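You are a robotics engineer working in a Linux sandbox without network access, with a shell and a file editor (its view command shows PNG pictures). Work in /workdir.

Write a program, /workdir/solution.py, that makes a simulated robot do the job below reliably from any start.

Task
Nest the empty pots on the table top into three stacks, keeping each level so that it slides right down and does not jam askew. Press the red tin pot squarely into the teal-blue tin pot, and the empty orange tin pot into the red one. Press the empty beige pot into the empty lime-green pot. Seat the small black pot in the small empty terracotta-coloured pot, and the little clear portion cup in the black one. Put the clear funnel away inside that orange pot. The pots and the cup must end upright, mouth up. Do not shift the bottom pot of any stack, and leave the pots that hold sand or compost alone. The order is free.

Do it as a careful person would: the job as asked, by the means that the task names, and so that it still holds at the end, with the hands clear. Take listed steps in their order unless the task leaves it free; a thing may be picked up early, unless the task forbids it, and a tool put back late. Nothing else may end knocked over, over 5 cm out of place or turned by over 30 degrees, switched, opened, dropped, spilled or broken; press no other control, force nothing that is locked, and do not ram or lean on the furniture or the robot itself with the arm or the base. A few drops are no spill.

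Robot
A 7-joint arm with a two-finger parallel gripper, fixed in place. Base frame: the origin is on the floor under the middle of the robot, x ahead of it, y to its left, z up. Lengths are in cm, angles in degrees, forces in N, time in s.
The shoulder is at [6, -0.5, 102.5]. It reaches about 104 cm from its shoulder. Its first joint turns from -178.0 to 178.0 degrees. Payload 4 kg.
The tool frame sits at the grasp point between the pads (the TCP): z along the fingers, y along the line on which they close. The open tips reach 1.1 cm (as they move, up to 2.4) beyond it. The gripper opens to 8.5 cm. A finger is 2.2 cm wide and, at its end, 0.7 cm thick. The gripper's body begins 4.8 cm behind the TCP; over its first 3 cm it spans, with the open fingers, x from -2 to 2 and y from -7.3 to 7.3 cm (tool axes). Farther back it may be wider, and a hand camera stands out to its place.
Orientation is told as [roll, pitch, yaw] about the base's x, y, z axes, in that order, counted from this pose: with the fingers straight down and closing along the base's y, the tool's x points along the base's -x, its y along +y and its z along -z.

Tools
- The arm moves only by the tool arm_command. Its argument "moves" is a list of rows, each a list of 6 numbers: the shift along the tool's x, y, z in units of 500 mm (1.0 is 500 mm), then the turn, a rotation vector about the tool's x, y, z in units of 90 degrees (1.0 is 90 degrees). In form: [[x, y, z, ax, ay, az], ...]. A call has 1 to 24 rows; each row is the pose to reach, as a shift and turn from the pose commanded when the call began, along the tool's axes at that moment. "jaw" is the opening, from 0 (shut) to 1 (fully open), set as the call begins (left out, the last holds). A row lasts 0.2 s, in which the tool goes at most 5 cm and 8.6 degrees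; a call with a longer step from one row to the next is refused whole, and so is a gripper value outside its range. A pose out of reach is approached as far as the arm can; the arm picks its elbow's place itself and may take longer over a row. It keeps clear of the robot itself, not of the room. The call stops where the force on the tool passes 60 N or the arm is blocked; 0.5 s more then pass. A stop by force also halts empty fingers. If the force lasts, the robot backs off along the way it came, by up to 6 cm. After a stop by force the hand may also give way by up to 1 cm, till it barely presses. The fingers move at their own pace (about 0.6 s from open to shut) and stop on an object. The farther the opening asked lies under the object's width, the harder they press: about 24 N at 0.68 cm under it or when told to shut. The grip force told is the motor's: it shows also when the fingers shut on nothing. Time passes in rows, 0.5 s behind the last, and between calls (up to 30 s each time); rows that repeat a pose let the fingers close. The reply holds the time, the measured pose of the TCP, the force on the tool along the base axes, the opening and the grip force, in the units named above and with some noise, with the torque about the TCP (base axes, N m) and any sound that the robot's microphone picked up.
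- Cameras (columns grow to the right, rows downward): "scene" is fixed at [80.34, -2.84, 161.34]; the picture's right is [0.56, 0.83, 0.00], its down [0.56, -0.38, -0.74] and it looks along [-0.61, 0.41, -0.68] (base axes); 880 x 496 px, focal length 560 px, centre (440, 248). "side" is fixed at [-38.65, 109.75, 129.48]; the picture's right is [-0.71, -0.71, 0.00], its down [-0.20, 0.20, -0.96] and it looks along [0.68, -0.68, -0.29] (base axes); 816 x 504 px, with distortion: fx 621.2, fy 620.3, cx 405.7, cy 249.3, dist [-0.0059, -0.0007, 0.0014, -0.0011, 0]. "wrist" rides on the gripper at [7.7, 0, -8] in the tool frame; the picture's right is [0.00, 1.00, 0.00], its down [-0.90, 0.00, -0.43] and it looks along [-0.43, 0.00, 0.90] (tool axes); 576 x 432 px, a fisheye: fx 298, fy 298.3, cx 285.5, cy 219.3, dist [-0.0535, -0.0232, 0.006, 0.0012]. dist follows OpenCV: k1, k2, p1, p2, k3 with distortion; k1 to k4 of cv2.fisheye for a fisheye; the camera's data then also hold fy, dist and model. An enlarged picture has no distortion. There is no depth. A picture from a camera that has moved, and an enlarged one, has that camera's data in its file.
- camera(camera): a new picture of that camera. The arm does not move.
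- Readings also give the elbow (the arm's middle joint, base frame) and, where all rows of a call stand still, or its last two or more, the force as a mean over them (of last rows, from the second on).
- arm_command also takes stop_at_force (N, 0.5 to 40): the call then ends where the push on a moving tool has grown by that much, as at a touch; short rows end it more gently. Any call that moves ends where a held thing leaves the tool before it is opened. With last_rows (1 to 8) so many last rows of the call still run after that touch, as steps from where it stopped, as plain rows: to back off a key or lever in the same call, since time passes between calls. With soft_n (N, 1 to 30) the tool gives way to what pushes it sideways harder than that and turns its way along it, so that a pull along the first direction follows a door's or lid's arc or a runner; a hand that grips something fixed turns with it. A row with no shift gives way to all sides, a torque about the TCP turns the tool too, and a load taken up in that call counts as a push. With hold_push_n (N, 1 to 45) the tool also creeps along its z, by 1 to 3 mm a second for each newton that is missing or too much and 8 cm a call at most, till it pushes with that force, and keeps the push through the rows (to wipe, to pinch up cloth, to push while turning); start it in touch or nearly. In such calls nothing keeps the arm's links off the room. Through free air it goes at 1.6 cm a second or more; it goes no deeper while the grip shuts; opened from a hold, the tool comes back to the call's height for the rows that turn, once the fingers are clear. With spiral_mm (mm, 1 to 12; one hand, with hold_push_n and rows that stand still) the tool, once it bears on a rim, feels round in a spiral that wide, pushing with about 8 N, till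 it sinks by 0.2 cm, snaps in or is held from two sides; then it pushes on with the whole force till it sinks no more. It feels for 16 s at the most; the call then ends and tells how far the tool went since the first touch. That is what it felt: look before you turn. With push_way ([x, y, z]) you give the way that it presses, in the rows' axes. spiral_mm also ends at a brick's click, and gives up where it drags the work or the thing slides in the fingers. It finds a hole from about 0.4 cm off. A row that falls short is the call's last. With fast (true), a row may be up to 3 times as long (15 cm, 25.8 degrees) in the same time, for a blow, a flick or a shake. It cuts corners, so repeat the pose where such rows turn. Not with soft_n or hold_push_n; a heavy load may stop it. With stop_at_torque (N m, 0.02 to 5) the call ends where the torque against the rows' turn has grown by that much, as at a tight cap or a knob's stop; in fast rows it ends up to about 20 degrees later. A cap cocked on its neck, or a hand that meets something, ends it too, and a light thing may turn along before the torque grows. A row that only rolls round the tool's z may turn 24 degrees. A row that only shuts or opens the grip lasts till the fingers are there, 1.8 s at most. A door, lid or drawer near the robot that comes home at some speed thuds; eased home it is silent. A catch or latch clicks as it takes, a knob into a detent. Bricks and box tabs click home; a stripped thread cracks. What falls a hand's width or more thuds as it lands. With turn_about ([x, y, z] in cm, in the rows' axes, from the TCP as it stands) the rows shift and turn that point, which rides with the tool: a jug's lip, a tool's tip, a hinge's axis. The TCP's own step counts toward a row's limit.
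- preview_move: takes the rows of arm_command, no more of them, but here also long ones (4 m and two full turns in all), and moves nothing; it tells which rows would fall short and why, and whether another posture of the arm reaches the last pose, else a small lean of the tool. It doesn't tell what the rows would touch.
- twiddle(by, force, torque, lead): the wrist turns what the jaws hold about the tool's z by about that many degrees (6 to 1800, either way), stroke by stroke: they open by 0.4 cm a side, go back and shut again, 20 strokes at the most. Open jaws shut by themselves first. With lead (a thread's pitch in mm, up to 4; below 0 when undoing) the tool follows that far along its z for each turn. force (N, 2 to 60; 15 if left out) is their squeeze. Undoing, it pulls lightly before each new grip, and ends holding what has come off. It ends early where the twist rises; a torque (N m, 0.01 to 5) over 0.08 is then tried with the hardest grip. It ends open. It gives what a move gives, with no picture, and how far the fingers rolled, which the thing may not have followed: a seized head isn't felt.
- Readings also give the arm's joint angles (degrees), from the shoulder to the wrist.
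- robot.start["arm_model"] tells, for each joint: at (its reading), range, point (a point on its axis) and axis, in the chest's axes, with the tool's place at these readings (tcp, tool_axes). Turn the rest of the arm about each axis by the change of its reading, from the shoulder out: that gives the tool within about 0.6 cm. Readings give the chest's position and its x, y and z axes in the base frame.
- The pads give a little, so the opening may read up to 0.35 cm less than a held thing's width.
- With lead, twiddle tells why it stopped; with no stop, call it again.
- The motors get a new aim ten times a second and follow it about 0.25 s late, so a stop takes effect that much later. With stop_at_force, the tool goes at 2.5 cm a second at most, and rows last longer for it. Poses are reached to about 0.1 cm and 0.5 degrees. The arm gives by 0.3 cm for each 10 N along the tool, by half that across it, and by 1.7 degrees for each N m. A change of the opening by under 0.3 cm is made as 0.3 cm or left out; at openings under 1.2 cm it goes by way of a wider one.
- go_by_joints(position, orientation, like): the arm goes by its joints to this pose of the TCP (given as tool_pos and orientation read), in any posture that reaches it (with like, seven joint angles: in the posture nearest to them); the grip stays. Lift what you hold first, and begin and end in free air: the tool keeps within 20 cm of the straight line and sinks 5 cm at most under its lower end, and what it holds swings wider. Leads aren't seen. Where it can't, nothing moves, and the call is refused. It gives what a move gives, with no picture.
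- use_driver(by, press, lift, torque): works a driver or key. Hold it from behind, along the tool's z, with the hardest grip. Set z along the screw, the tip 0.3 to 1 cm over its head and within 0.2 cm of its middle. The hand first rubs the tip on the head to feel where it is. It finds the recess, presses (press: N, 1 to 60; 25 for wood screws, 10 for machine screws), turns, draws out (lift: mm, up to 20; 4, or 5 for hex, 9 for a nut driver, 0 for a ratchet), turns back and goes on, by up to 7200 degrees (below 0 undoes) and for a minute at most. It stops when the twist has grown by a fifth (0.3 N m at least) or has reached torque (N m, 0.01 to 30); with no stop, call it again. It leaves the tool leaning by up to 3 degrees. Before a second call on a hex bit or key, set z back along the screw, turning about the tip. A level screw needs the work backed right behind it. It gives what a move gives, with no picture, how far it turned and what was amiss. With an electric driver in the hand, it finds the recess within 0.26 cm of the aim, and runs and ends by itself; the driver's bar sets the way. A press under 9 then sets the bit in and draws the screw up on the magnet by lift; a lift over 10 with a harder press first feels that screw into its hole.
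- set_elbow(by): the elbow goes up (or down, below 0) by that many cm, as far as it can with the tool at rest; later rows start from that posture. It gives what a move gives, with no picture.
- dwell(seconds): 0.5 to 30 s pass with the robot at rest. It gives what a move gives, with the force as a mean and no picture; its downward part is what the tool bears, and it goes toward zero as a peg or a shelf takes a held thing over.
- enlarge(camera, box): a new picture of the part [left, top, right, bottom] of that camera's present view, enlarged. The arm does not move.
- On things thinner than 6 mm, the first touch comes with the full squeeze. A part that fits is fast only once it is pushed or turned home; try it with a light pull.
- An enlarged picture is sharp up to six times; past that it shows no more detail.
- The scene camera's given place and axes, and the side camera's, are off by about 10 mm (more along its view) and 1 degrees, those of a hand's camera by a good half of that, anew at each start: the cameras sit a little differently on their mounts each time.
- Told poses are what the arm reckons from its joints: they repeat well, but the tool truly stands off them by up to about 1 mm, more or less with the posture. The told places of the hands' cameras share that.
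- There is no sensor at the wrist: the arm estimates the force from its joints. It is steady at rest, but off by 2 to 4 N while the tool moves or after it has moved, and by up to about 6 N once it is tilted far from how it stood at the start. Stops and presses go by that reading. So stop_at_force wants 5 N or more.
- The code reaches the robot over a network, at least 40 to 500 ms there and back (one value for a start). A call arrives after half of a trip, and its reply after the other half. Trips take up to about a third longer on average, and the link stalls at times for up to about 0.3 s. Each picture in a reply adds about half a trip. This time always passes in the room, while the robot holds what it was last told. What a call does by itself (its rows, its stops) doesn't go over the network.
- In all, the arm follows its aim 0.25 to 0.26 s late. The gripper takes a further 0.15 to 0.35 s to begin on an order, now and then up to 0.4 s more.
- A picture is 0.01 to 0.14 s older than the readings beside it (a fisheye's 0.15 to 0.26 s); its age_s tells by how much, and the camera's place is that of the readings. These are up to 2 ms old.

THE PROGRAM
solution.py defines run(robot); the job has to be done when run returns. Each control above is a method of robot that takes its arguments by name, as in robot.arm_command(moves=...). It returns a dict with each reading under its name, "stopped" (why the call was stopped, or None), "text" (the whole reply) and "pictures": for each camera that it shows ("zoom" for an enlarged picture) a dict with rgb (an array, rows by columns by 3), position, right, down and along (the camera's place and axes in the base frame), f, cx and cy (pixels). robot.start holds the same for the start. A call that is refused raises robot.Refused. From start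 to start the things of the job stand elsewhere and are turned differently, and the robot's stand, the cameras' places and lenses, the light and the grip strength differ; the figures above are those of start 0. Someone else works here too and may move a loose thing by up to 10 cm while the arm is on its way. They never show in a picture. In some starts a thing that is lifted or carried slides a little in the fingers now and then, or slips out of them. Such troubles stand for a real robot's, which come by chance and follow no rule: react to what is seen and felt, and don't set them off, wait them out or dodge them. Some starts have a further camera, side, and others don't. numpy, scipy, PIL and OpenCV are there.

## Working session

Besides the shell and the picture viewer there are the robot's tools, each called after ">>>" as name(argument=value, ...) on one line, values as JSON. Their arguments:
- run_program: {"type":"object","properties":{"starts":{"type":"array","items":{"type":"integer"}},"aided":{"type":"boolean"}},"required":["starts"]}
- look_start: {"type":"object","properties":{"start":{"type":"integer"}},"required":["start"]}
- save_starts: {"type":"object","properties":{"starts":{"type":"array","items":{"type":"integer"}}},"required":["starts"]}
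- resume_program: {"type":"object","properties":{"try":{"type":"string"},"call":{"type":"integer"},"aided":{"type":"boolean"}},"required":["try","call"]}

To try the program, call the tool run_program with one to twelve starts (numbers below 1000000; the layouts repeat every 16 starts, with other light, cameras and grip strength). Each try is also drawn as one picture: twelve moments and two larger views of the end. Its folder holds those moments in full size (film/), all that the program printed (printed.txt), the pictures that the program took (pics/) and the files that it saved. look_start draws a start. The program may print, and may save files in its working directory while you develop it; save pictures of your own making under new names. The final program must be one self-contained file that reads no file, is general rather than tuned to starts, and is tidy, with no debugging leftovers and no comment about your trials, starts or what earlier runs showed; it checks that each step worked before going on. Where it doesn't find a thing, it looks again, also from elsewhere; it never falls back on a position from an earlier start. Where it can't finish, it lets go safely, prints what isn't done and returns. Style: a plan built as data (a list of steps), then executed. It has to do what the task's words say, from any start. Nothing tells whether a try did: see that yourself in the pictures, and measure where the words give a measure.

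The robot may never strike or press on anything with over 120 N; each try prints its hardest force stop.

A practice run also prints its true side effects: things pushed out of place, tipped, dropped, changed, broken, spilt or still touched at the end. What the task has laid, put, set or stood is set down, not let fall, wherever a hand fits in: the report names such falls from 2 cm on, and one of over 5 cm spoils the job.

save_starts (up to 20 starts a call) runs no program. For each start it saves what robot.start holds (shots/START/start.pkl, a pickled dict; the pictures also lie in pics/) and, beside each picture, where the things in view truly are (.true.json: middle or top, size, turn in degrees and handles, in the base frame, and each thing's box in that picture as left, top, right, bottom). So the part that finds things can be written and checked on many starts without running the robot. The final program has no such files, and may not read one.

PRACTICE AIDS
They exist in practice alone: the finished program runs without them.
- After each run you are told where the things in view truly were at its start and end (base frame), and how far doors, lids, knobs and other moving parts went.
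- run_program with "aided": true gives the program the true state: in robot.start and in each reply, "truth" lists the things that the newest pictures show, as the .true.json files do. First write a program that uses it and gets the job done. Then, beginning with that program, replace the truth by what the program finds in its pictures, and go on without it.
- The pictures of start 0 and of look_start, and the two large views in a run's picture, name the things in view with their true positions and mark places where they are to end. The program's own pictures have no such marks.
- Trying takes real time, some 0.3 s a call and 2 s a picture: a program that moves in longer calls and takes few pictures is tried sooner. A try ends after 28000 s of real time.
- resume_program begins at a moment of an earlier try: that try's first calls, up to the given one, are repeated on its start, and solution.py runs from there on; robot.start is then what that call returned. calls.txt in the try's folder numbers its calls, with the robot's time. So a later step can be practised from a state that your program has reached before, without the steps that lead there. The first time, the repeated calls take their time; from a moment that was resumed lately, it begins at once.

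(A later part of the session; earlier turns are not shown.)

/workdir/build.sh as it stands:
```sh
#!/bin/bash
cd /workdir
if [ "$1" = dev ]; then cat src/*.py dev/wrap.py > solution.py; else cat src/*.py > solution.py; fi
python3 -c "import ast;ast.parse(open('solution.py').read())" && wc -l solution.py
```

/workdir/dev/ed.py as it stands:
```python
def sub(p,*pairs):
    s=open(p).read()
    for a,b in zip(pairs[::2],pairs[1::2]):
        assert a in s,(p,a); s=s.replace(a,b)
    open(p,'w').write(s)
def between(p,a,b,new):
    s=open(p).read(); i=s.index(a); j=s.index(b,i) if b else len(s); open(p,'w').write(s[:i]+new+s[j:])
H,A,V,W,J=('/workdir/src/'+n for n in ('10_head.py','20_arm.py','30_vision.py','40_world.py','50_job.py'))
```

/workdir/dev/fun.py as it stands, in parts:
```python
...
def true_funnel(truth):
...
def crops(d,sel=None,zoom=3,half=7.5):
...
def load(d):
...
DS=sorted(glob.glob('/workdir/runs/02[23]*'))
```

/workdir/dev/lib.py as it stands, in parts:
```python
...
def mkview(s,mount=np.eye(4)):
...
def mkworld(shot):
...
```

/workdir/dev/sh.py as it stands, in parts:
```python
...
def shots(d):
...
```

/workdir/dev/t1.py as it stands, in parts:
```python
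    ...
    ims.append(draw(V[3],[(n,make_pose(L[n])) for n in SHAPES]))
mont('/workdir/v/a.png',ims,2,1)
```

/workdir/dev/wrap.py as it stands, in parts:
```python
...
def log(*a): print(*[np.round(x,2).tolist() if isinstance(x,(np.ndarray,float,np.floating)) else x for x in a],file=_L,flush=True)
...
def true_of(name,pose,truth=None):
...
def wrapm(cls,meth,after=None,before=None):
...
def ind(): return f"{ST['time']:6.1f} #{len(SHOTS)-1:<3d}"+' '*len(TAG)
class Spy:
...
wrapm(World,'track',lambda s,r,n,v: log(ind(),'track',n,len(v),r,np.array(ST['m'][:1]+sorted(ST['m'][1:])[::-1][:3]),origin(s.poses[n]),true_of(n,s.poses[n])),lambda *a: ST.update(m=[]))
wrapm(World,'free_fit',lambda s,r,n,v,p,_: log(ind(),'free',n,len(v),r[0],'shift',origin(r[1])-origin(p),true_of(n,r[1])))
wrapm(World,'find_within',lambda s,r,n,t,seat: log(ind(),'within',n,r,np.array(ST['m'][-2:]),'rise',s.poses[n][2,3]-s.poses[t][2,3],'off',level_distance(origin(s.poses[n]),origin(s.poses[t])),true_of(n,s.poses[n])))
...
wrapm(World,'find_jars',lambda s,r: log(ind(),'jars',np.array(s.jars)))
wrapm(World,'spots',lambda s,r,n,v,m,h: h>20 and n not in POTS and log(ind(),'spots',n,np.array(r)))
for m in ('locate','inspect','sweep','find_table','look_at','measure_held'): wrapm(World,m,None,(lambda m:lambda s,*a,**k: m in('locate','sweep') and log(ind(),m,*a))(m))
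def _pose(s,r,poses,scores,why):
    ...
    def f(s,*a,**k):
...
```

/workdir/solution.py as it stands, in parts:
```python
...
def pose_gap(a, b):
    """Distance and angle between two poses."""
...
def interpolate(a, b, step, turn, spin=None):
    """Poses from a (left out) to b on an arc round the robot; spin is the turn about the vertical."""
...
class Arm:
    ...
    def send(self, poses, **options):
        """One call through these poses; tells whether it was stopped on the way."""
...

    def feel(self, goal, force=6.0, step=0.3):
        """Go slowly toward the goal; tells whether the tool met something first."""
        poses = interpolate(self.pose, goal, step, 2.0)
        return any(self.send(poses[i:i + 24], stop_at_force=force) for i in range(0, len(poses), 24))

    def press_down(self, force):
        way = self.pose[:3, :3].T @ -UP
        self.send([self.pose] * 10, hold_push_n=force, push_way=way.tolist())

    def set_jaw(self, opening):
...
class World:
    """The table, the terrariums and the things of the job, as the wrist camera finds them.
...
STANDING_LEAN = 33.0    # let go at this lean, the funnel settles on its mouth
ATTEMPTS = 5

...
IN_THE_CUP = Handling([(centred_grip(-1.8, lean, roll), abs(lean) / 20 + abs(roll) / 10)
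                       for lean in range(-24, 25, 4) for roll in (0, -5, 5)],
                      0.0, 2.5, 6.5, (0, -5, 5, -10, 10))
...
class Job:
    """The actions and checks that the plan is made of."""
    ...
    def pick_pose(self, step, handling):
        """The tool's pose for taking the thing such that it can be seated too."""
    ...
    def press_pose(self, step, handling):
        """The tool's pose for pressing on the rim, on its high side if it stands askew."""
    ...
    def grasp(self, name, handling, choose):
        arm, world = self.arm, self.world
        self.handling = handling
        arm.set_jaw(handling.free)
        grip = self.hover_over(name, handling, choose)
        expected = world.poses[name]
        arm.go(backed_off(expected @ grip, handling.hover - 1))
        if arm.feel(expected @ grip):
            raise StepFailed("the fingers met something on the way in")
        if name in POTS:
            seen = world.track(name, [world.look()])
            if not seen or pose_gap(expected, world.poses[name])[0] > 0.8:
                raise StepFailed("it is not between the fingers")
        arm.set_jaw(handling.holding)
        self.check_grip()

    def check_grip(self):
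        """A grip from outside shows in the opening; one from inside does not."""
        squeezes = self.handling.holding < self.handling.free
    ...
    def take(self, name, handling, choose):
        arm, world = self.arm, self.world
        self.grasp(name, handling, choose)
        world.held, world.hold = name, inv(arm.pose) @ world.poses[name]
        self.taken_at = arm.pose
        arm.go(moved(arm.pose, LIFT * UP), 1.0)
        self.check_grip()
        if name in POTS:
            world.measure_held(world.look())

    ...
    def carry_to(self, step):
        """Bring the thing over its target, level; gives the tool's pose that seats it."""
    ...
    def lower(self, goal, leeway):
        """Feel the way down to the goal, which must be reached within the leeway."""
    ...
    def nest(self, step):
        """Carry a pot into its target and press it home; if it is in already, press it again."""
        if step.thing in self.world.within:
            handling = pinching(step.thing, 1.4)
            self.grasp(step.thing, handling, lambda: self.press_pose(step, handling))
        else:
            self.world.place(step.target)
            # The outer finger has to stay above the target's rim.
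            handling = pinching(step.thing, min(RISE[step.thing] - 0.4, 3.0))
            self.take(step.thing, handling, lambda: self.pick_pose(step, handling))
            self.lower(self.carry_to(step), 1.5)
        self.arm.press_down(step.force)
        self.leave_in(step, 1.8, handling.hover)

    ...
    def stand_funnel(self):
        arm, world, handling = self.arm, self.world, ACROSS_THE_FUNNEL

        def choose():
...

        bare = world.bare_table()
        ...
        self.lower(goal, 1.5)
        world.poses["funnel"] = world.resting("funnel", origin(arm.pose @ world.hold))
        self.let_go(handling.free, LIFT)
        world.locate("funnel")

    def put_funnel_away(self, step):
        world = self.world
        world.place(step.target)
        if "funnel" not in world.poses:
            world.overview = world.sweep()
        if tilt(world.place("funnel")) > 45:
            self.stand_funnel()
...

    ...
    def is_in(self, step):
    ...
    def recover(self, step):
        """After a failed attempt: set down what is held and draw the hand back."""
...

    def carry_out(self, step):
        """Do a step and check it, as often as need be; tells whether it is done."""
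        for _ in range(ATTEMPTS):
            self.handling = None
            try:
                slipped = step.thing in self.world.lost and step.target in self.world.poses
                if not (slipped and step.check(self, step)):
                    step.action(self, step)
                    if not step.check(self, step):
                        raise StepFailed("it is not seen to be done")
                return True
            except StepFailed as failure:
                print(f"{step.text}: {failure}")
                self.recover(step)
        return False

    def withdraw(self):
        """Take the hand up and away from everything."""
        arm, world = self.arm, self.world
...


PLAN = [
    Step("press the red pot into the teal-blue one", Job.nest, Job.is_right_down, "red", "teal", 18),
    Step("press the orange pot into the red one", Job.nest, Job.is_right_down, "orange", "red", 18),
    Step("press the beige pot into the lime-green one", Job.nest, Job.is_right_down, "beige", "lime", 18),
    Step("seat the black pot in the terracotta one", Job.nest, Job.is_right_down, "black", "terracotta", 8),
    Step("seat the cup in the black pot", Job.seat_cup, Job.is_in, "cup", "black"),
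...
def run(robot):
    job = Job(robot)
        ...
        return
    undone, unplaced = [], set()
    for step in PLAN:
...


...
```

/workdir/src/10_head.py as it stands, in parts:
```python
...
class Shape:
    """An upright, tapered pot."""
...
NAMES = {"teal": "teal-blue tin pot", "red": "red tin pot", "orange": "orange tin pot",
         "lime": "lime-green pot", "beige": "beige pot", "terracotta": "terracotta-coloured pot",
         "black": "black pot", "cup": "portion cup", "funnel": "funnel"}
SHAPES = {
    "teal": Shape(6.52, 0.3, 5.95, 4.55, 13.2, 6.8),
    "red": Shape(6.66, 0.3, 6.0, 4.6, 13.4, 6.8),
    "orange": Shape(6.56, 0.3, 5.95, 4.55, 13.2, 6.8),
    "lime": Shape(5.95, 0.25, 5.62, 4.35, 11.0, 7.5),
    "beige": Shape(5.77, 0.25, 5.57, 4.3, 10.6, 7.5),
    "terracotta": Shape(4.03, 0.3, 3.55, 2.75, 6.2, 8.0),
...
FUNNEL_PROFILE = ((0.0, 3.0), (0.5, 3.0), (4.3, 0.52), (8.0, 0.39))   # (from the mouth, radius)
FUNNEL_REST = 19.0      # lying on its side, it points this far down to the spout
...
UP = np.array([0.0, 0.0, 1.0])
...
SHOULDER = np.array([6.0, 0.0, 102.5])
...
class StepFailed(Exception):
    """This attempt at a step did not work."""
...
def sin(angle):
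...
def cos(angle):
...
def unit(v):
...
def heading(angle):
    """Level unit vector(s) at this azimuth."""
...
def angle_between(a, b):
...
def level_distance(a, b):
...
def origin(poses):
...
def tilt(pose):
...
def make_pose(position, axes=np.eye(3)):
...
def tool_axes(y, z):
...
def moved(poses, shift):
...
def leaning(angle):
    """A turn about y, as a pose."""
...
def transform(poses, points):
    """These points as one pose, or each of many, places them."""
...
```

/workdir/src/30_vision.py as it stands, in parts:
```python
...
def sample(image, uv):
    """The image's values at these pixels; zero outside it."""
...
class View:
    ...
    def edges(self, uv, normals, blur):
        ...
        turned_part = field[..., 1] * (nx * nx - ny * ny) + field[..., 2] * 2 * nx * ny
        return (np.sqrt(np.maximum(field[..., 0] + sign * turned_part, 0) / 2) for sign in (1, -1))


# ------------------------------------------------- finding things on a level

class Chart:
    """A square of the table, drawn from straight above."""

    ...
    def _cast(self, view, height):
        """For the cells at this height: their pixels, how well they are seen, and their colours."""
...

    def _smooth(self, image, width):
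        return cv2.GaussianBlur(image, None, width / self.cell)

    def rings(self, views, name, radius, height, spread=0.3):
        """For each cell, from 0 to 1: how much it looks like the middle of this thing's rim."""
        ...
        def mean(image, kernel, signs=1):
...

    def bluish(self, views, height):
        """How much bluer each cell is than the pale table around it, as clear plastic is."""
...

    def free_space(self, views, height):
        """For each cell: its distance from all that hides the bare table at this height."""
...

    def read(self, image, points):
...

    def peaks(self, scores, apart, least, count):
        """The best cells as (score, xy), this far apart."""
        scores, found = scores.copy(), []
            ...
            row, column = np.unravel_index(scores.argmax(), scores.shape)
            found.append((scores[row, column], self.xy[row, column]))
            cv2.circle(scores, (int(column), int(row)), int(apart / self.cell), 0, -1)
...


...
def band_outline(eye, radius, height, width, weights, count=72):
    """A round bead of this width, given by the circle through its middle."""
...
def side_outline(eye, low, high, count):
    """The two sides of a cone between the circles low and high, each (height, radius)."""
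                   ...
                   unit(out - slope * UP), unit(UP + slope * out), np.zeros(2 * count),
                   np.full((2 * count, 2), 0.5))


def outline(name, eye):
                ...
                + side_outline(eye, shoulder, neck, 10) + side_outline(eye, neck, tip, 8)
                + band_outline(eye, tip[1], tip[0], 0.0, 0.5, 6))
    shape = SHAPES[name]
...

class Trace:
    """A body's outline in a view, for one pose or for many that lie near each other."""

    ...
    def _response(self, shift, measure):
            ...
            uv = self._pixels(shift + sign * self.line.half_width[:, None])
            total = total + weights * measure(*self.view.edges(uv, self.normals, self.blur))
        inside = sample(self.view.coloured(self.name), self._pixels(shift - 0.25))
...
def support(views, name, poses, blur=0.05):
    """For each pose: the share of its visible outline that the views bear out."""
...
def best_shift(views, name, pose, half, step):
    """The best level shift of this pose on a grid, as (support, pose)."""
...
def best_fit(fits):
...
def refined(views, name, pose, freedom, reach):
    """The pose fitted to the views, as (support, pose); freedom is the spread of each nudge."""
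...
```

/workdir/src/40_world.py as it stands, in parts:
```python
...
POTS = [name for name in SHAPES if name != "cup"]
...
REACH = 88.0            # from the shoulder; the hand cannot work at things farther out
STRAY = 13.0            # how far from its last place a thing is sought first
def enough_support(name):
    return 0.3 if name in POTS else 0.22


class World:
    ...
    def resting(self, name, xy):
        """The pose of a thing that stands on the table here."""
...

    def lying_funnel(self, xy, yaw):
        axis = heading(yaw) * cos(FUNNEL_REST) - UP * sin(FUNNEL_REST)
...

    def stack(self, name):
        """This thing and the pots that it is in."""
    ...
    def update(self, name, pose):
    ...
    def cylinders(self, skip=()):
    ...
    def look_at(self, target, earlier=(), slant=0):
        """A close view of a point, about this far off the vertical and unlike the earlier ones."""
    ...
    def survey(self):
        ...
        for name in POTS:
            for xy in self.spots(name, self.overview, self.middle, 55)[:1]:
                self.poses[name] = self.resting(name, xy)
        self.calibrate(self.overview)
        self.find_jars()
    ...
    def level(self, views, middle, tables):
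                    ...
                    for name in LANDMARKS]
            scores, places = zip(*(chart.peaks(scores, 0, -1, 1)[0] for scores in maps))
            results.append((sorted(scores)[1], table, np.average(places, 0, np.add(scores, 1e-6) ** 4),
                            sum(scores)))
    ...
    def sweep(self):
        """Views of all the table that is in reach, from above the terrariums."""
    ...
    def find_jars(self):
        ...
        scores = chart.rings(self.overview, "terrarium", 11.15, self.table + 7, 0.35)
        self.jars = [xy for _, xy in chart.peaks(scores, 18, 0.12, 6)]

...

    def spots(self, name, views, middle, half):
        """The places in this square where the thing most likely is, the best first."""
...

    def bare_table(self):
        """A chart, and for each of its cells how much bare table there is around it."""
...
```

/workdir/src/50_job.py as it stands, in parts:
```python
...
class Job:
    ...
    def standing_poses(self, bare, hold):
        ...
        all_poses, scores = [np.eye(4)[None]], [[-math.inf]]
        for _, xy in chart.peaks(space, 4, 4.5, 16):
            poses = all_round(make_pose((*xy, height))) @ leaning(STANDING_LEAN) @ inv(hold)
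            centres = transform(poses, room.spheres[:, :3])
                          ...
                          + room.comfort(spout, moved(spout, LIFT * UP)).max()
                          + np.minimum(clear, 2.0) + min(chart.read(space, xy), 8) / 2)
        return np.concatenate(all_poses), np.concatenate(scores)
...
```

```bash
cd /workdir && cp -r src /tmp/src_bak1 && cat > /tmp/e.py <<'EOF'
exec(open('/workdir/dev/ed.py').read())
sub(H,'"red": Shape(6.66, 0.3, 6.0,','"red": Shape(6.66, 0.3, 6.14,','"orange": Shape(6.56, 0.3, 5.95,','"orange": Shape(6.56, 0.3, 6.0,','"beige": Shape(5.77, 0.25, 5.57,','"beige": Shape(5.77, 0.25, 5.52,')
sub(V,'''        return (np.sqrt(np.maximum(field[..., 0] + sign * turned_part, 0) / 2) for sign in (1, -1))
''','''        return (np.sqrt(np.maximum(field[..., 0] + sign * turned_part, 0) / 2) for sign in (1, -1))

    def yellows(self, uv, directions, blur):
        """Whether the picture gets yellower this way, as it does on leaving clear plastic."""
        yellow = cv2.GaussianBlur(self.lab[..., 2], None, 1.3 * max(0.7, blur))
        return sample(yellow, uv + directions) > sample(yellow, uv - directions)
''',
'''                   np.full((2 * count, 2), 0.5))''','''                   np.ones((2 * count, 2)) * (1, 0))''',
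'''band_outline(eye, tip[1], tip[0], 0.0, 0.5, 6))''','''band_outline(eye, tip[1], tip[0], 0.0, (1, 0), 6))''',
'''            total = total + weights * measure(''','''            if self.name == "funnel":
                weights = weights * self.view.yellows(uv, sign * self.normals, self.blur)
            total = total + weights * measure(''',
'''    def _smooth(self, image, width):
        return cv2.GaussianBlur(image, None, width / self.cell)

''','')
between(V,'    def bluish(','    def free_space(','''    def _yellowing(self, views, height):
        """The direction in which the pale table gets yellower, as it does beside clear plastic."""
        total = weight = 0
        for view in views:
            _, seen, lab = self._cast(view, height)
            light, a, b = cv2.split(lab)
            seen *= (seen > 0.2) & (light > 25) & (abs(a) < 14) & (abs(b - 7) < 20)
            slope = np.dstack([cv2.Sobel(b, cv2.CV_32F, *order) / 8 for order in ((1, 0), (0, 1))])
            total = total + slope / (norm(slope, axis=2, keepdims=True) + 0.5) * seen[..., None]
            weight = weight + seen
        return total / (weight[..., None] + 1)

    def funnels(self, views, poses, table):
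        """For each pose about the base's origin and each cell: how well the funnel shows there."""
        levels = table + np.array([0.2, 0.9, 1.7, 2.6])
        fields = [self._yellowing(views, level) for level in levels]
        scores = []
        for pose in poses:
            votes = [np.roll(fields[abs(levels - z).argmin()] @ outward,
                             (-round(y / self.cell), -round(x / self.cell)), (0, 1))
                     for (x, y, z), outward in zip(*funnel_from_above(pose))]
            quarters = np.mean(np.split(np.array(votes), 4), 1)
            scores.append(np.maximum(quarters, 0.01).prod(0) ** 0.25)
        return np.array(scores)

''')
sub(V,'''class Trace:
''','''def funnel_from_above(pose):
    """Points round the funnel, lying or standing, as it shows from above, and their normals."""
    mouth, shoulder, neck, tip = FUNNEL_PROFILE
    eye = transform(inv(pose), origin(pose) + 400 * UP)
    if tilt(pose) < 45:
        line = band_outline(eye, mouth[1], 0.2, 0.0, 1, 32)
    else:
        line = side_outline(eye, shoulder, neck, 8) + side_outline(eye, neck, tip, 8)
    return transform(pose, line.points), unit(line.outward @ pose[:2, :3].T).astype(np.float32)


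class Trace:
''')
sub(V,'''    def peaks(self, scores, apart, least, count):
        """The best cells as (score, xy), this far apart."""''','''    def peaks(self, scores, apart, least, count):
        """The best cells as (row, column), this far apart."""''',
'''            found.append((scores[row, column], self.xy[row, column]))''','''            found.append((row, column))''')

sub(W,'''    return 0.3 if name in POTS else 0.22
''','''    return {"cup": 0.22, "funnel": 0.18}.get(name, 0.3)
''',
'''            for xy in self.spots(name, self.overview, self.middle, 55)[:1]:
                self.poses[name] = self.resting(name, xy)
''','''            for pose in self.candidates(name, self.overview, self.resting(name, self.middle), 55)[:1]:
                self.poses[name] = pose
''',
'''            scores, places = zip(*(chart.peaks(scores, 0, -1, 1)[0] for scores in maps))
''','''            scores = [scores.max() for scores in maps]
            places = [chart.xy.reshape(-1, 2)[scores.argmax()] for scores in maps]
''',
'''[xy for _, xy in chart.peaks(scores, 18, 0.12, 6)]''','''[chart.xy[cell] for cell in chart.peaks(scores, 18, 0.12, 6)]''')
between(W,'    def spots(','    def bare_table(','''    def candidates(self, name, views, near, half):
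        """The thing's likeliest poses in a square about this pose and at its height, the best first."""
        chart = Chart(origin(near), half, 0.3)
        if name == "funnel":
            ways = [self.resting(name, (0, 0))] + [self.lying_funnel(yaw) for yaw in range(0, 360, 10)]
            scores = chart.funnels(views, ways, self.table)
        else:
            ways = [make_pose(near[2, 3] * UP)]
            scores = chart.rings(views, name, SHAPES[name].radius - 0.1, near[2, 3])[None]
        scores *= norm(chart.xy - SHOULDER[:2], axis=2) < REACH
        if name == "funnel" or near[2, 3] < self.resting(name, (0, 0))[2, 3] + 1:
            for x, y, radius, _ in self.cylinders(skip={name} | self.lost):
                scores *= norm(chart.xy - (x, y), axis=2) > radius + 1
        return [moved(ways[scores[:, row, column].argmax()], (*chart.xy[row, column], 0))
                for row, column in chart.peaks(scores.max(0), 4, 0.1, 4)]

    def match(self, name, views, pose, half=1.0):
        """The thing's best pose near this one, at the same height, as (support, pose)."""
        pose = best_shift(views, name, pose, half, 0.2)[1]
        turn = 8 if tilt(pose) > 45 else 0
        return refined(views, name, pose, (0.5, 0.5, 0, 0, 0, turn), 0.5 if turn else 0.3)

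    def search(self, name, views, near):
        """The same for a thing that may have strayed."""
        fits = [self.match(name, views, near)]
        if fits[0][0] < 1.4 * enough_support(name) and (name in POTS or len(views) > 1):
            fits += [self.match(name, views, pose) for pose in self.candidates(name, views, near, STRAY)[:3]]
        return best_fit(fits)

    def track(self, name, views):
        """Update a thing's pose if the views show it at or near its last place."""
        score, pose = self.search(name, views, self.poses[name])
        if score >= enough_support(name):
            self.update(name, pose)
        return score >= enough_support(name)

    def inspect(self, name):
        """Look at the thing's last place from several sides until it is found there or nearby."""
        views = []
        for _ in range(3):
            views.append(self.look_at(origin(self.poses[name]), views, slant=36 * (name == "funnel")))
            if (name in POTS or len(views) > 1) and self.track(name, views):
                return True
        return False

    def locate(self, name):
        """Find a thing afresh: near its last place, else wherever a survey suggests."""
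        if name in self.poses and self.inspect(name):
            return
        self.within.pop(name, None)
        for renew in (False, True):
            if renew:
                self.overview = self.sweep()
            for pose in self.candidates(name, self.overview, self.resting(name, self.middle), 55)[:3]:
                self.poses[name] = pose
                if self.inspect(name):
                    return
        self.lost.add(name)
        raise StepFailed(f"the {NAMES[name]} is not to be seen")

    def place(self, name):
        """The thing's pose; it is looked for first if that is in doubt."""
        if name in self.lost or name not in self.poses:
            self.locate(name)
        return self.poses[name].copy()

    def measure_held(self, view):
        """Update how the pot lies in the hand; it may have slid or swung."""
        changes = np.array(list(itertools.product(np.arange(-0.3, 1.7, 0.1), np.arange(-8, 8.1),
                                                  np.arange(-0.3, 0.31, 0.1))))
        holds = np.array([moved(leaning(swing), (side, 0, slide)) for slide, swing, side in changes]) @ self.hold
        scores = support([view], self.held, self.arm.pose @ holds) - np.abs(changes) @ (0.02, 0.008, 0.1)
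        if scores.max() >= enough_support(self.held):
            self.hold = holds[scores.argmax()]

    def fit_nested(self, name, views, seat):
        """The fit of a pot that may stand over its seat and askew; none if it is on the table."""
        near = self.search(name, views, seat)[1]
        near = best_fit(best_shift(views, name, moved(near, rise * UP), 0.75, 0.25)
                        for rise in np.arange(-0.6, 3, 0.3))[1]
        score, pose = best_fit(refined(views, name, near, (0.4, 0.4, 0.5, 3, 3, 0), r) for r in (0.3, 0.8))
        beside = self.search(name, views, self.resting(name, origin(seat)))[0]
        return score * (score > beside), pose

    def find_within(self, name, target, seat):
        """Look into the target; tells whether the thing is there, and notes its pose."""
        if name in POTS:
            views = [self.look_at(origin(seat), slant=36)]
            views.append(self.look_at(origin(seat), views, slant=36))
            score, pose = self.fit_nested(name, views, seat)
        else:
            score, pose = self.match(name, [self.look_at(origin(self.poses[target]))], seat, 1.6)
        if score >= enough_support(name):
            self.poses[name], self.within[name] = seat, target
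            self.update(name, pose)
            return True
        if self.within.pop(name, None):
            self.poses[name] = self.resting(name, origin(seat))
        self.lost.add(name)
        return False

''')
between(W,'    def lying_funnel(','    def stack(','''    def lying_funnel(self, yaw):
        """The pose of the funnel on its side, with its cone over the base's origin."""
        axis = heading(yaw) * cos(FUNNEL_REST) - UP * sin(FUNNEL_REST)
        return make_pose((self.table + 2.37) * UP - 1.6 * axis, tool_axes(heading(yaw + 90), axis))

''')
sub(J,'''for _, xy in chart.peaks(space, 4, 4.5, 16):
''','''for cell in chart.peaks(space, 4, 4.5, 16):
            xy = chart.xy[cell]
''','min(chart.read(space, xy), 8)','min(space[cell], 8)')
EOF
python3 /tmp/e.py && cat > /tmp/t.py <<'EOF'
exec(open('/workdir/dev/fun.py').read())
def rep(w,views,T,near,half):
    t0=time.time(); C=w.candidates('funnel',views,near,half); dt=time.time()-t0
    fits=[w.match('funnel',views,c) for c in C]
    return ' '.join(f"[{level_distance(origin(c),origin(T)):.1f} {angle_between(c[:3,2],T[:3,2]):.0f}>{f[0]:.2f} {level_distance(origin(f[1]),origin(T)):.2f} {angle_between(f[1][:3,2],T[:3,2]):.0f}]" for c,f in zip(C,fits))+f' {dt:.1f}s'
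for d in DS:
    w,over,close,other,T=load(d)
    print(d[-2:],'wide',rep(w,over,T,w.resting('funnel',w.middle),55))
    print('   close',rep(w,close[:2],T,moved(T,(4,-3,0)),13))
for d,a,b,cl in (('runs/011_start9',87,95,([66,67],[69,70],[98,99])),('runs/011_start15',71,79,([59,60],[60,61])),('runs/010_start0',0,0,([130,131],[134,135],[132],[136])),('runs/011_start0',0,0,([50,51],[53,54],[52],[56]))):
    S=shots(d); w=mkworld(S[max(b-1,cl[0][0])]); w.table=85.05; w.poses.pop('funnel',None)
    for n in w.poses: w.poses[n][2,3]-=0.1
    t=[true_funnel(s['truth']) for s in S[cl[0][0]:] if true_funnel(s['truth'])][0]; T=make_pose(np.array(t['centre'])-4*UP)
    if b: print(d,'wide',rep(w,[mkview(s,s['mount']) for s in S[a:b]],T,w.resting('funnel',w.middle),55))
    for c in cl:
        V=[mkview(S[i],S[i]['mount']) for i in c]
        print('   close',c,[round(angle_between(v.eye-origin(T),UP)) for v in V],round(w.match('funnel',V,T)[0],2),rep(w,V,T,moved(T,(1,-1,0)),13))
EOF
python3 /tmp/t.py
```

```text
11 wide [0.4 2>0.20 0.11 1] [44.0 82>0.05 43.55 83] [28.6 124>0.07 28.26 122] [35.4 112>0.05 35.56 113] 2.3s
   close [0.2 2>0.36 0.13 1] [8.0 140>0.05 9.05 141] [12.5 100>0.08 12.44 100] [13.7 103>0.12 14.04 104] 0.1s
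22 wide [0.3 2>0.21 0.05 0] [35.4 112>0.05 35.13 113] [28.4 124>0.07 27.74 122] [43.3 82>0.08 43.08 82] 1.8s
   close [0.2 2>0.43 0.13 1] [10.3 140>0.09 10.78 140] [14.5 112>0.06 14.57 112] [3.9 142>0.03 4.38 142] 0.1s
19 wide [0.4 2>0.20 0.16 0] [23.5 45>0.05 23.43 45] [36.2 112>0.04 35.88 112] [21.4 77>0.06 21.32 76] 2.1s
   close [0.5 2>0.36 0.07 0] [10.2 136>0.07 10.19 135] [14.3 112>0.04 13.82 114] [12.7 21>0.02 12.82 20] 0.1s
20 wide [0.5 2>0.21 0.24 0] [35.7 112>0.04 36.33 114] [10.2 138>0.05 10.68 138] [19.7 17>0.10 20.27 20] 2.5s
   close [0.6 2>0.36 0.18 0] [0.6 131>0.08 0.38 129] [7.8 140>0.07 8.85 139] [15.1 109>0.08 15.27 109] 0.2s
21 wide [0.5 2>0.17 0.30 0] [16.0 8>0.07 15.83 6] [23.9 68>0.04 23.54 70] [8.9 140>0.04 9.11 140] 2.1s
   close [0.6 2>0.35 0.22 0] [0.6 131>0.07 0.61 129] [7.8 140>0.07 9.17 139] [15.4 112>0.07 14.61 108] 0.1s
24 wide [0.3 2>0.25 0.13 0] [30.8 127>0.11 31.38 124] [49.9 112>0.08 49.63 112] [43.8 82>0.06 43.47 85] 2.2s
   close [0.2 2>0.35 0.10 0] [9.6 127>0.04 9.75 128] [9.5 138>0.06 10.62 138] [15.1 119>0.11 14.15 121] 0.1s
26 wide [0.7 2>0.20 0.08 0] [7.5 77>0.04 6.64 75] [19.0 109>0.03 18.63 109] [36.4 112>0.05 36.96 113] 2.2s
   close [0.2 2>0.42 0.09 0] [10.0 136>0.09 10.75 137] [1.2 131>0.09 1.32 130] [11.2 91>0.07 11.83 91] 0.1s
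28 wide [0.4 2>0.19 0.15 0] [36.0 112>0.04 36.52 113] [21.9 36>0.10 21.58 40] [11.7 77>0.04 11.27 77] 2.3s
   close [0.5 2>0.37 0.11 0] [2.0 136>0.04 2.16 136] [8.0 140>0.06 9.24 139] [14.5 112>0.06 14.54 110] 0.1s
31 wide [0.5 3>0.21 0.03 1] [49.1 116>0.03 48.75 114] [10.4 140>0.06 10.51 140] [28.3 120>0.06 28.30 119] 2.3s
   close [0.9 3>0.27 0.13 1] [9.9 138>0.09 10.87 139] [9.3 99>0.06 10.16 99] [15.3 90>0.04 15.91 95] 0.1s
33 wide [0.6 2>0.19 0.05 0] [19.2 109>0.03 19.33 109] [7.5 77>0.04 6.73 77] [16.4 124>0.06 15.98 127] 2.0s
   close [0.5 2>0.34 0.02 0] [3.8 82>0.06 4.37 81] [10.5 140>0.09 11.00 140] [15.4 95>0.17 15.35 97] 0.1s
runs/011_start9 wide [47.2 109>0.09 46.70 109] [48.4 109>0.07 49.04 109] [38.8 109>0.06 38.90 109] [35.8 0>0.03 35.96 0] 2.1s
   close [66, 67] [3, 19] 0.13 [0.4 0>0.13 0.05 0] [7.9 0>0.03 7.15 0] [6.2 109>0.06 5.81 109] [11.0 0>0.06 11.70 0] 0.1s
   close [69, 70] [11, 22] 0.2 [4.5 109>0.04 4.14 109] [14.0 109>0.07 14.99 109] [11.5 109>0.10 11.81 109] [0.4 0>0.21 0.14 0] 0.1s
   close [98, 99] [2, 16] 0.11 [5.0 109>0.05 5.71 109] [2.4 0>0.04 3.08 0] [12.7 109>0.11 12.75 109] [12.6 109>0.03 11.97 109] 0.2s
runs/011_start15 wide [22.9 109>0.07 22.28 109] [35.5 109>0.06 34.98 109] [31.9 109>0.03 31.82 109] [55.6 109>0.05 55.48 109] 2.1s
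   close [59, 60] [1, 17] 0.11 [2.7 109>0.03 3.93 109] [8.1 0>0.03 8.40 0] [8.9 109>0.06 8.39 109] [7.2 109>0.06 7.32 109] 0.1s
   close [60, 61] [17, 18] 0.08 [1.9 109>0.06 1.75 109] [8.6 109>0.02 9.71 109] [8.1 109>0.04 7.46 109] [8.4 109>0.04 8.19 109] 0.1s
   close [130, 131] [1, 28] 0.25 [11.7 109>0.03 10.54 109] [2.8 109>0.04 3.67 109] [5.4 109>0.05 5.50 109] [5.5 109>0.03 5.65 109] 0.1s
   close [134, 135] [10, 26] 0.21 [6.0 109>0.05 6.19 109] [7.5 109>0.09 7.32 109] [3.4 0>0.03 2.90 0] [12.1 109>0.02 13.18 109] 0.2s
   close [132] [18] 0.18 [3.2 109>0.07 2.16 109] [9.3 109>0.05 8.18 109] [8.3 109>0.07 8.30 109] [7.8 0>0.04 8.20 0] 0.1s
   close [136] [18] 0.17 [4.1 109>0.08 3.09 109] [5.9 109>0.09 5.50 109] [10.0 109>0.04 11.04 109] [6.7 109>0.04 7.13 109] 0.2s
   close [50, 51] [2, 18] 0.22 [3.1 109>0.06 3.21 109] [4.4 109>0.04 3.48 109] [6.9 109>0.04 6.36 109] [13.4 0>0.04 14.16 0] 0.1s
   close [53, 54] [1, 17] 0.12 [5.4 109>0.05 6.39 109] [6.2 109>0.03 6.52 109] [4.0 0>0.01 4.67 0] [4.7 109>0.02 5.41 109] 0.1s
   close [52] [18] 0.04 [11.2 109>0.04 12.19 109] [13.8 109>0.11 13.46 109] [16.3 109>0.03 16.47 109] [9.6 109>0.03 10.23 109] 0.1s
   close [56] [19] 0.13 [11.2 109>0.11 10.85 109] [4.3 109>0.09 4.39 109] [2.2 109>0.03 2.41 109] [6.0 109>0.07 6.98 109] 0.1s
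```

```bash
cd /workdir && cat dev/sh.py; cat > /tmp/t.py <<'EOF'
exec(open('/workdir/dev/fun.py').read())
ims=[];lab=[]
for d,sel in (('runs/011_start9',[66,67,69,70]+list(range(87,95))),('runs/011_start15',[59,60,61]+list(range(71,79))),('runs/010_start0',[130,131,134,135]),('runs/011_start0',[50,51,52,55])):
    a,b=crops(d,sel,half=7); ims+=a; lab+=b
print(len(ims))
rows=[np.hstack([cv2.putText(im.copy(),l,(2,14),0,.5,(0,0,255),1) for im,l in zip(ims[i:i+6],lab[i:i+6])]+[np.zeros((240,240,3),np.uint8)]*(6-len(ims[i:i+6]))) for i in range(0,min(len(ims),24),6)]
cv2.imwrite('/workdir/v/a.png',np.vstack(rows))
EOF
python3 /tmp/t.py
```

```text
import pickle,cv2,numpy as np,sys
sys.path.insert(0,'/workdir')
from mont import mont
def shots(d):
    S=pickle.load(open(d+'/shots.pkl','rb'))
    for s in S: s['pic']['rgb']=cv2.imdecode(s['pic']['rgb'],1)
    return S
def get(S,tag,k=0): return [s for s in S if s['tag']==tag][k]
def bgr(s): return s['pic']['rgb'][...,::-1].copy()
31
```

View /workdir/v/a.png

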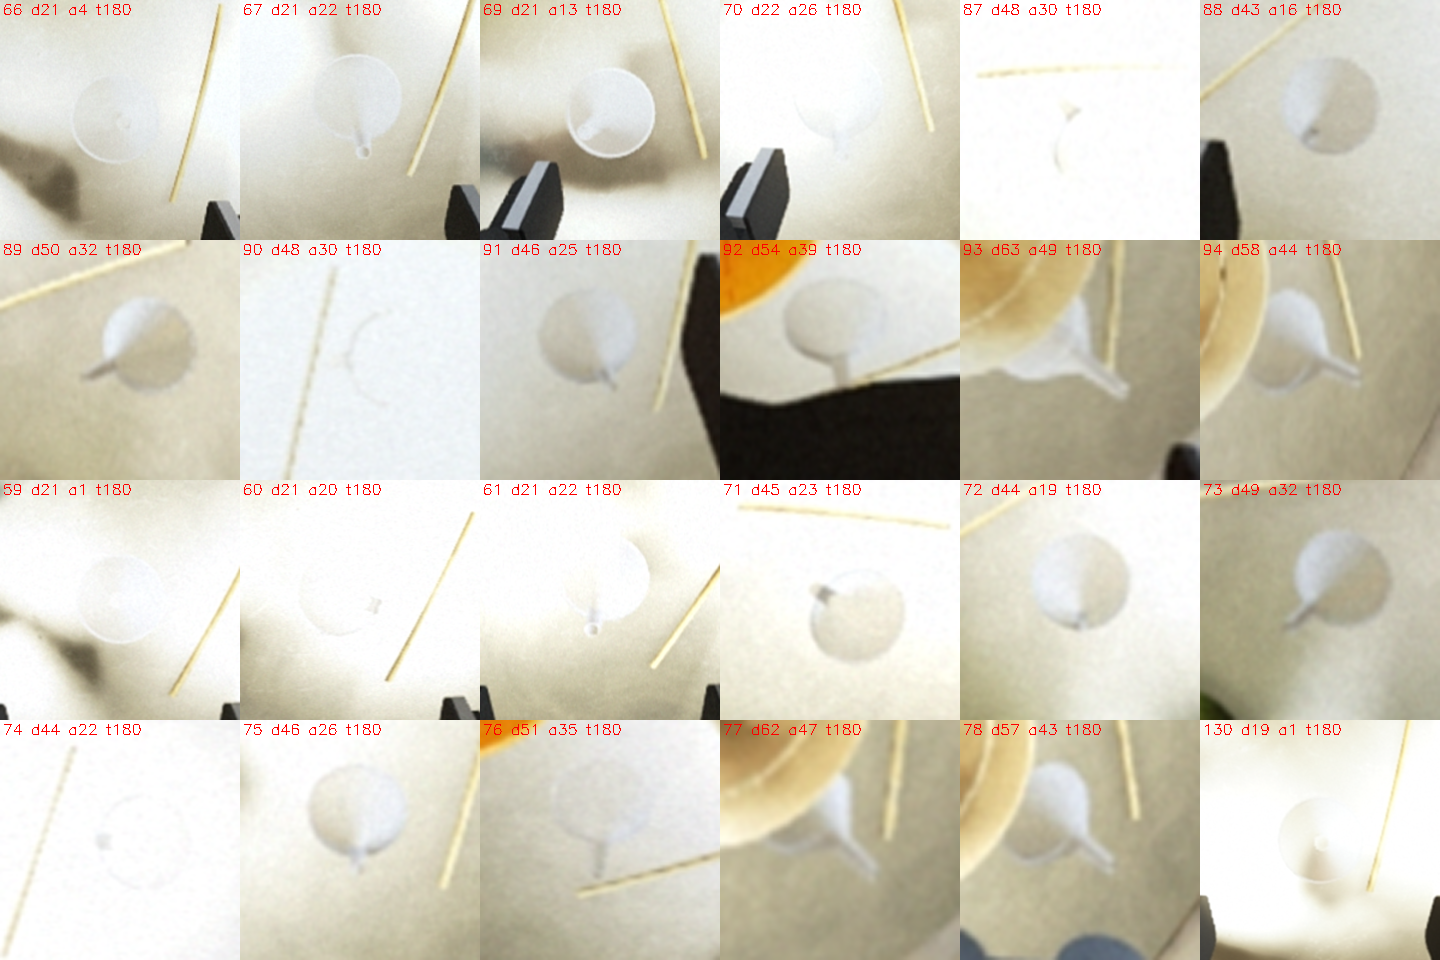

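```bash
cd /workdir && cat > /tmp/e.py <<'EOF'
exec(open('/workdir/dev/ed.py').read())
between(A,'    def feel(','    def press_down(','''    def feel(self, goal):
        """Go slowly toward the goal; tells whether the tool met something well short of it."""
        for _ in range(2):      # the force is only an estimate, so one stop may be a false one
            poses = interpolate(self.pose, goal, 0.3, 2.0)
            stopped = any(self.send(poses[i:i + 24], stop_at_force=6.0) for i in range(0, len(poses), 24))
            if not stopped or pose_gap(self.pose, goal)[0] < 0.5:
                return False
        return True

''')
sub(J,'''        arm.set_jaw(handling.holding)
        self.check_grip()

''','''        arm.set_jaw(handling.holding)
        self.check_grip()
        return grip

''','''        self.grasp(name, handling, choose)
        world.held, world.hold = name, inv(arm.pose) @ world.poses[name]
''','''        world.hold = inv(self.grasp(name, handling, choose))
        world.held = name
''',
'''        self.world.place(step.target)
        self.take("cup", IN_THE_CUP, lambda: self.pick_pose(step, IN_THE_CUP))
        self.lower(moved(self.carry_to(step), -0.3 * UP), 1.2)
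''','''        """Carry the cup into its pot; if it is in already, take hold of it there and seat it."""
        if "cup" in self.world.within:
            self.grasp("cup", IN_THE_CUP, lambda: self.press_pose(step, IN_THE_CUP))
            self.arm.feel(moved(self.arm.pose, -0.5 * UP))
        else:
            self.world.place(step.target)
            self.take("cup", IN_THE_CUP, lambda: self.pick_pose(step, IN_THE_CUP))
            self.lower(moved(self.carry_to(step), -0.3 * UP), 1.2)
''',
'''        world.poses["funnel"] = world.resting("funnel", origin(arm.pose @ world.hold))
        self.let_go''','''        world.poses["funnel"] = world.resting("funnel", transform(arm.pose @ world.hold, -1.6 * UP))
        self.let_go''',
'''        world = self.world
        world.place(step.target)
        if "funnel" not in world.poses:''','''        world = self.world
        if "funnel" in world.within:
            return
        world.place(step.target)
        if "funnel" not in world.poses:''',
'''"black", "terracotta", 8)''','''"black", "terracotta", 12)''','ATTEMPTS = 5','ROUNDS, ATTEMPTS = 2, 4')
between(J,'    def carry_out(','    def withdraw(','''    def carry_out(self, step):
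        """Do a step and check it, as often as need be; tells whether it is done."""
        for _ in range(ATTEMPTS):
            self.handling = None
            try:
                if step.thing in self.world.lost:
                    self.world.place(step.target)
                    self.is_in(step)        # it may have dropped into its target
                step.action(self, step)
                if step.check(self, step):
                    return True
                raise StepFailed("it is not seen to be done")
            except StepFailed as failure:
                print(f"{step.text}: {failure}")
                self.recover(step)
        return False

''')
between(J,'    undone, unplaced','','''    undone = list(PLAN)
    for step in PLAN * ROUNDS:
        waits = any(other.thing == step.target for other in undone)
        if step in undone and not waits and job.carry_out(step):
            undone.remove(step)
    job.withdraw()
    print("Not done: " + "; ".join(step.text for step in undone) if undone else "All steps are done.")
''')
sub('/workdir/dev/wrap.py',"wrapm(World,'free_fit',lambda s,r,n,v,p,_: log(ind(),'free',n,len(v),r[0],'shift',origin(r[1])-origin(p),true_of(n,r[1])))","wrapm(World,'fit_nested',lambda s,r,n,v,p: log(ind(),'nested',n,len(v),r[0],'shift',origin(r[1])-origin(p),true_of(n,r[1])))\nwrapm(World,'measure_held',lambda s,r,v: log(ind(),'held',support([v],s.held,s.arm.pose@s.hold)[0],origin(s.hold)-origin(ST['hold']),pose_gap(s.hold,ST['hold'])[1],true_of(s.held,s.arm.pose@s.hold)),lambda s,v: ST.update(hold=s.hold))",
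"wrapm(World,'spots',lambda s,r,n,v,m,h: h>20 and n not in POTS and log(ind(),'spots',n,np.array(r)))","wrapm(World,'candidates',lambda s,r,n,v,m,h: h>20 and n not in POTS and log(ind(),'spots',n,np.array([origin(p) for p in r])))",
",'look_at','measure_held')",",'look_at')")
EOF
python3 /tmp/e.py && cat > dev/x_standing.py <<'EOF'

_sf=Job.stand_funnel
def _sf2(self):
    loc=World.locate; World.locate=lambda *a: None
    try: _sf(self)
    finally: World.locate=loc
    w=self.world; views=[]; TAG.append('standing')
    for i in range(6): views.append(w.look_at(origin(w.poses['funnel']),views,slant=36))
    TAG.pop(); w.locate('funnel')
Job.stand_funnel=_sf2
EOF
./build.sh dev && cat dev/x_standing.py >> solution.py
```

```text
1617 solution.py
```

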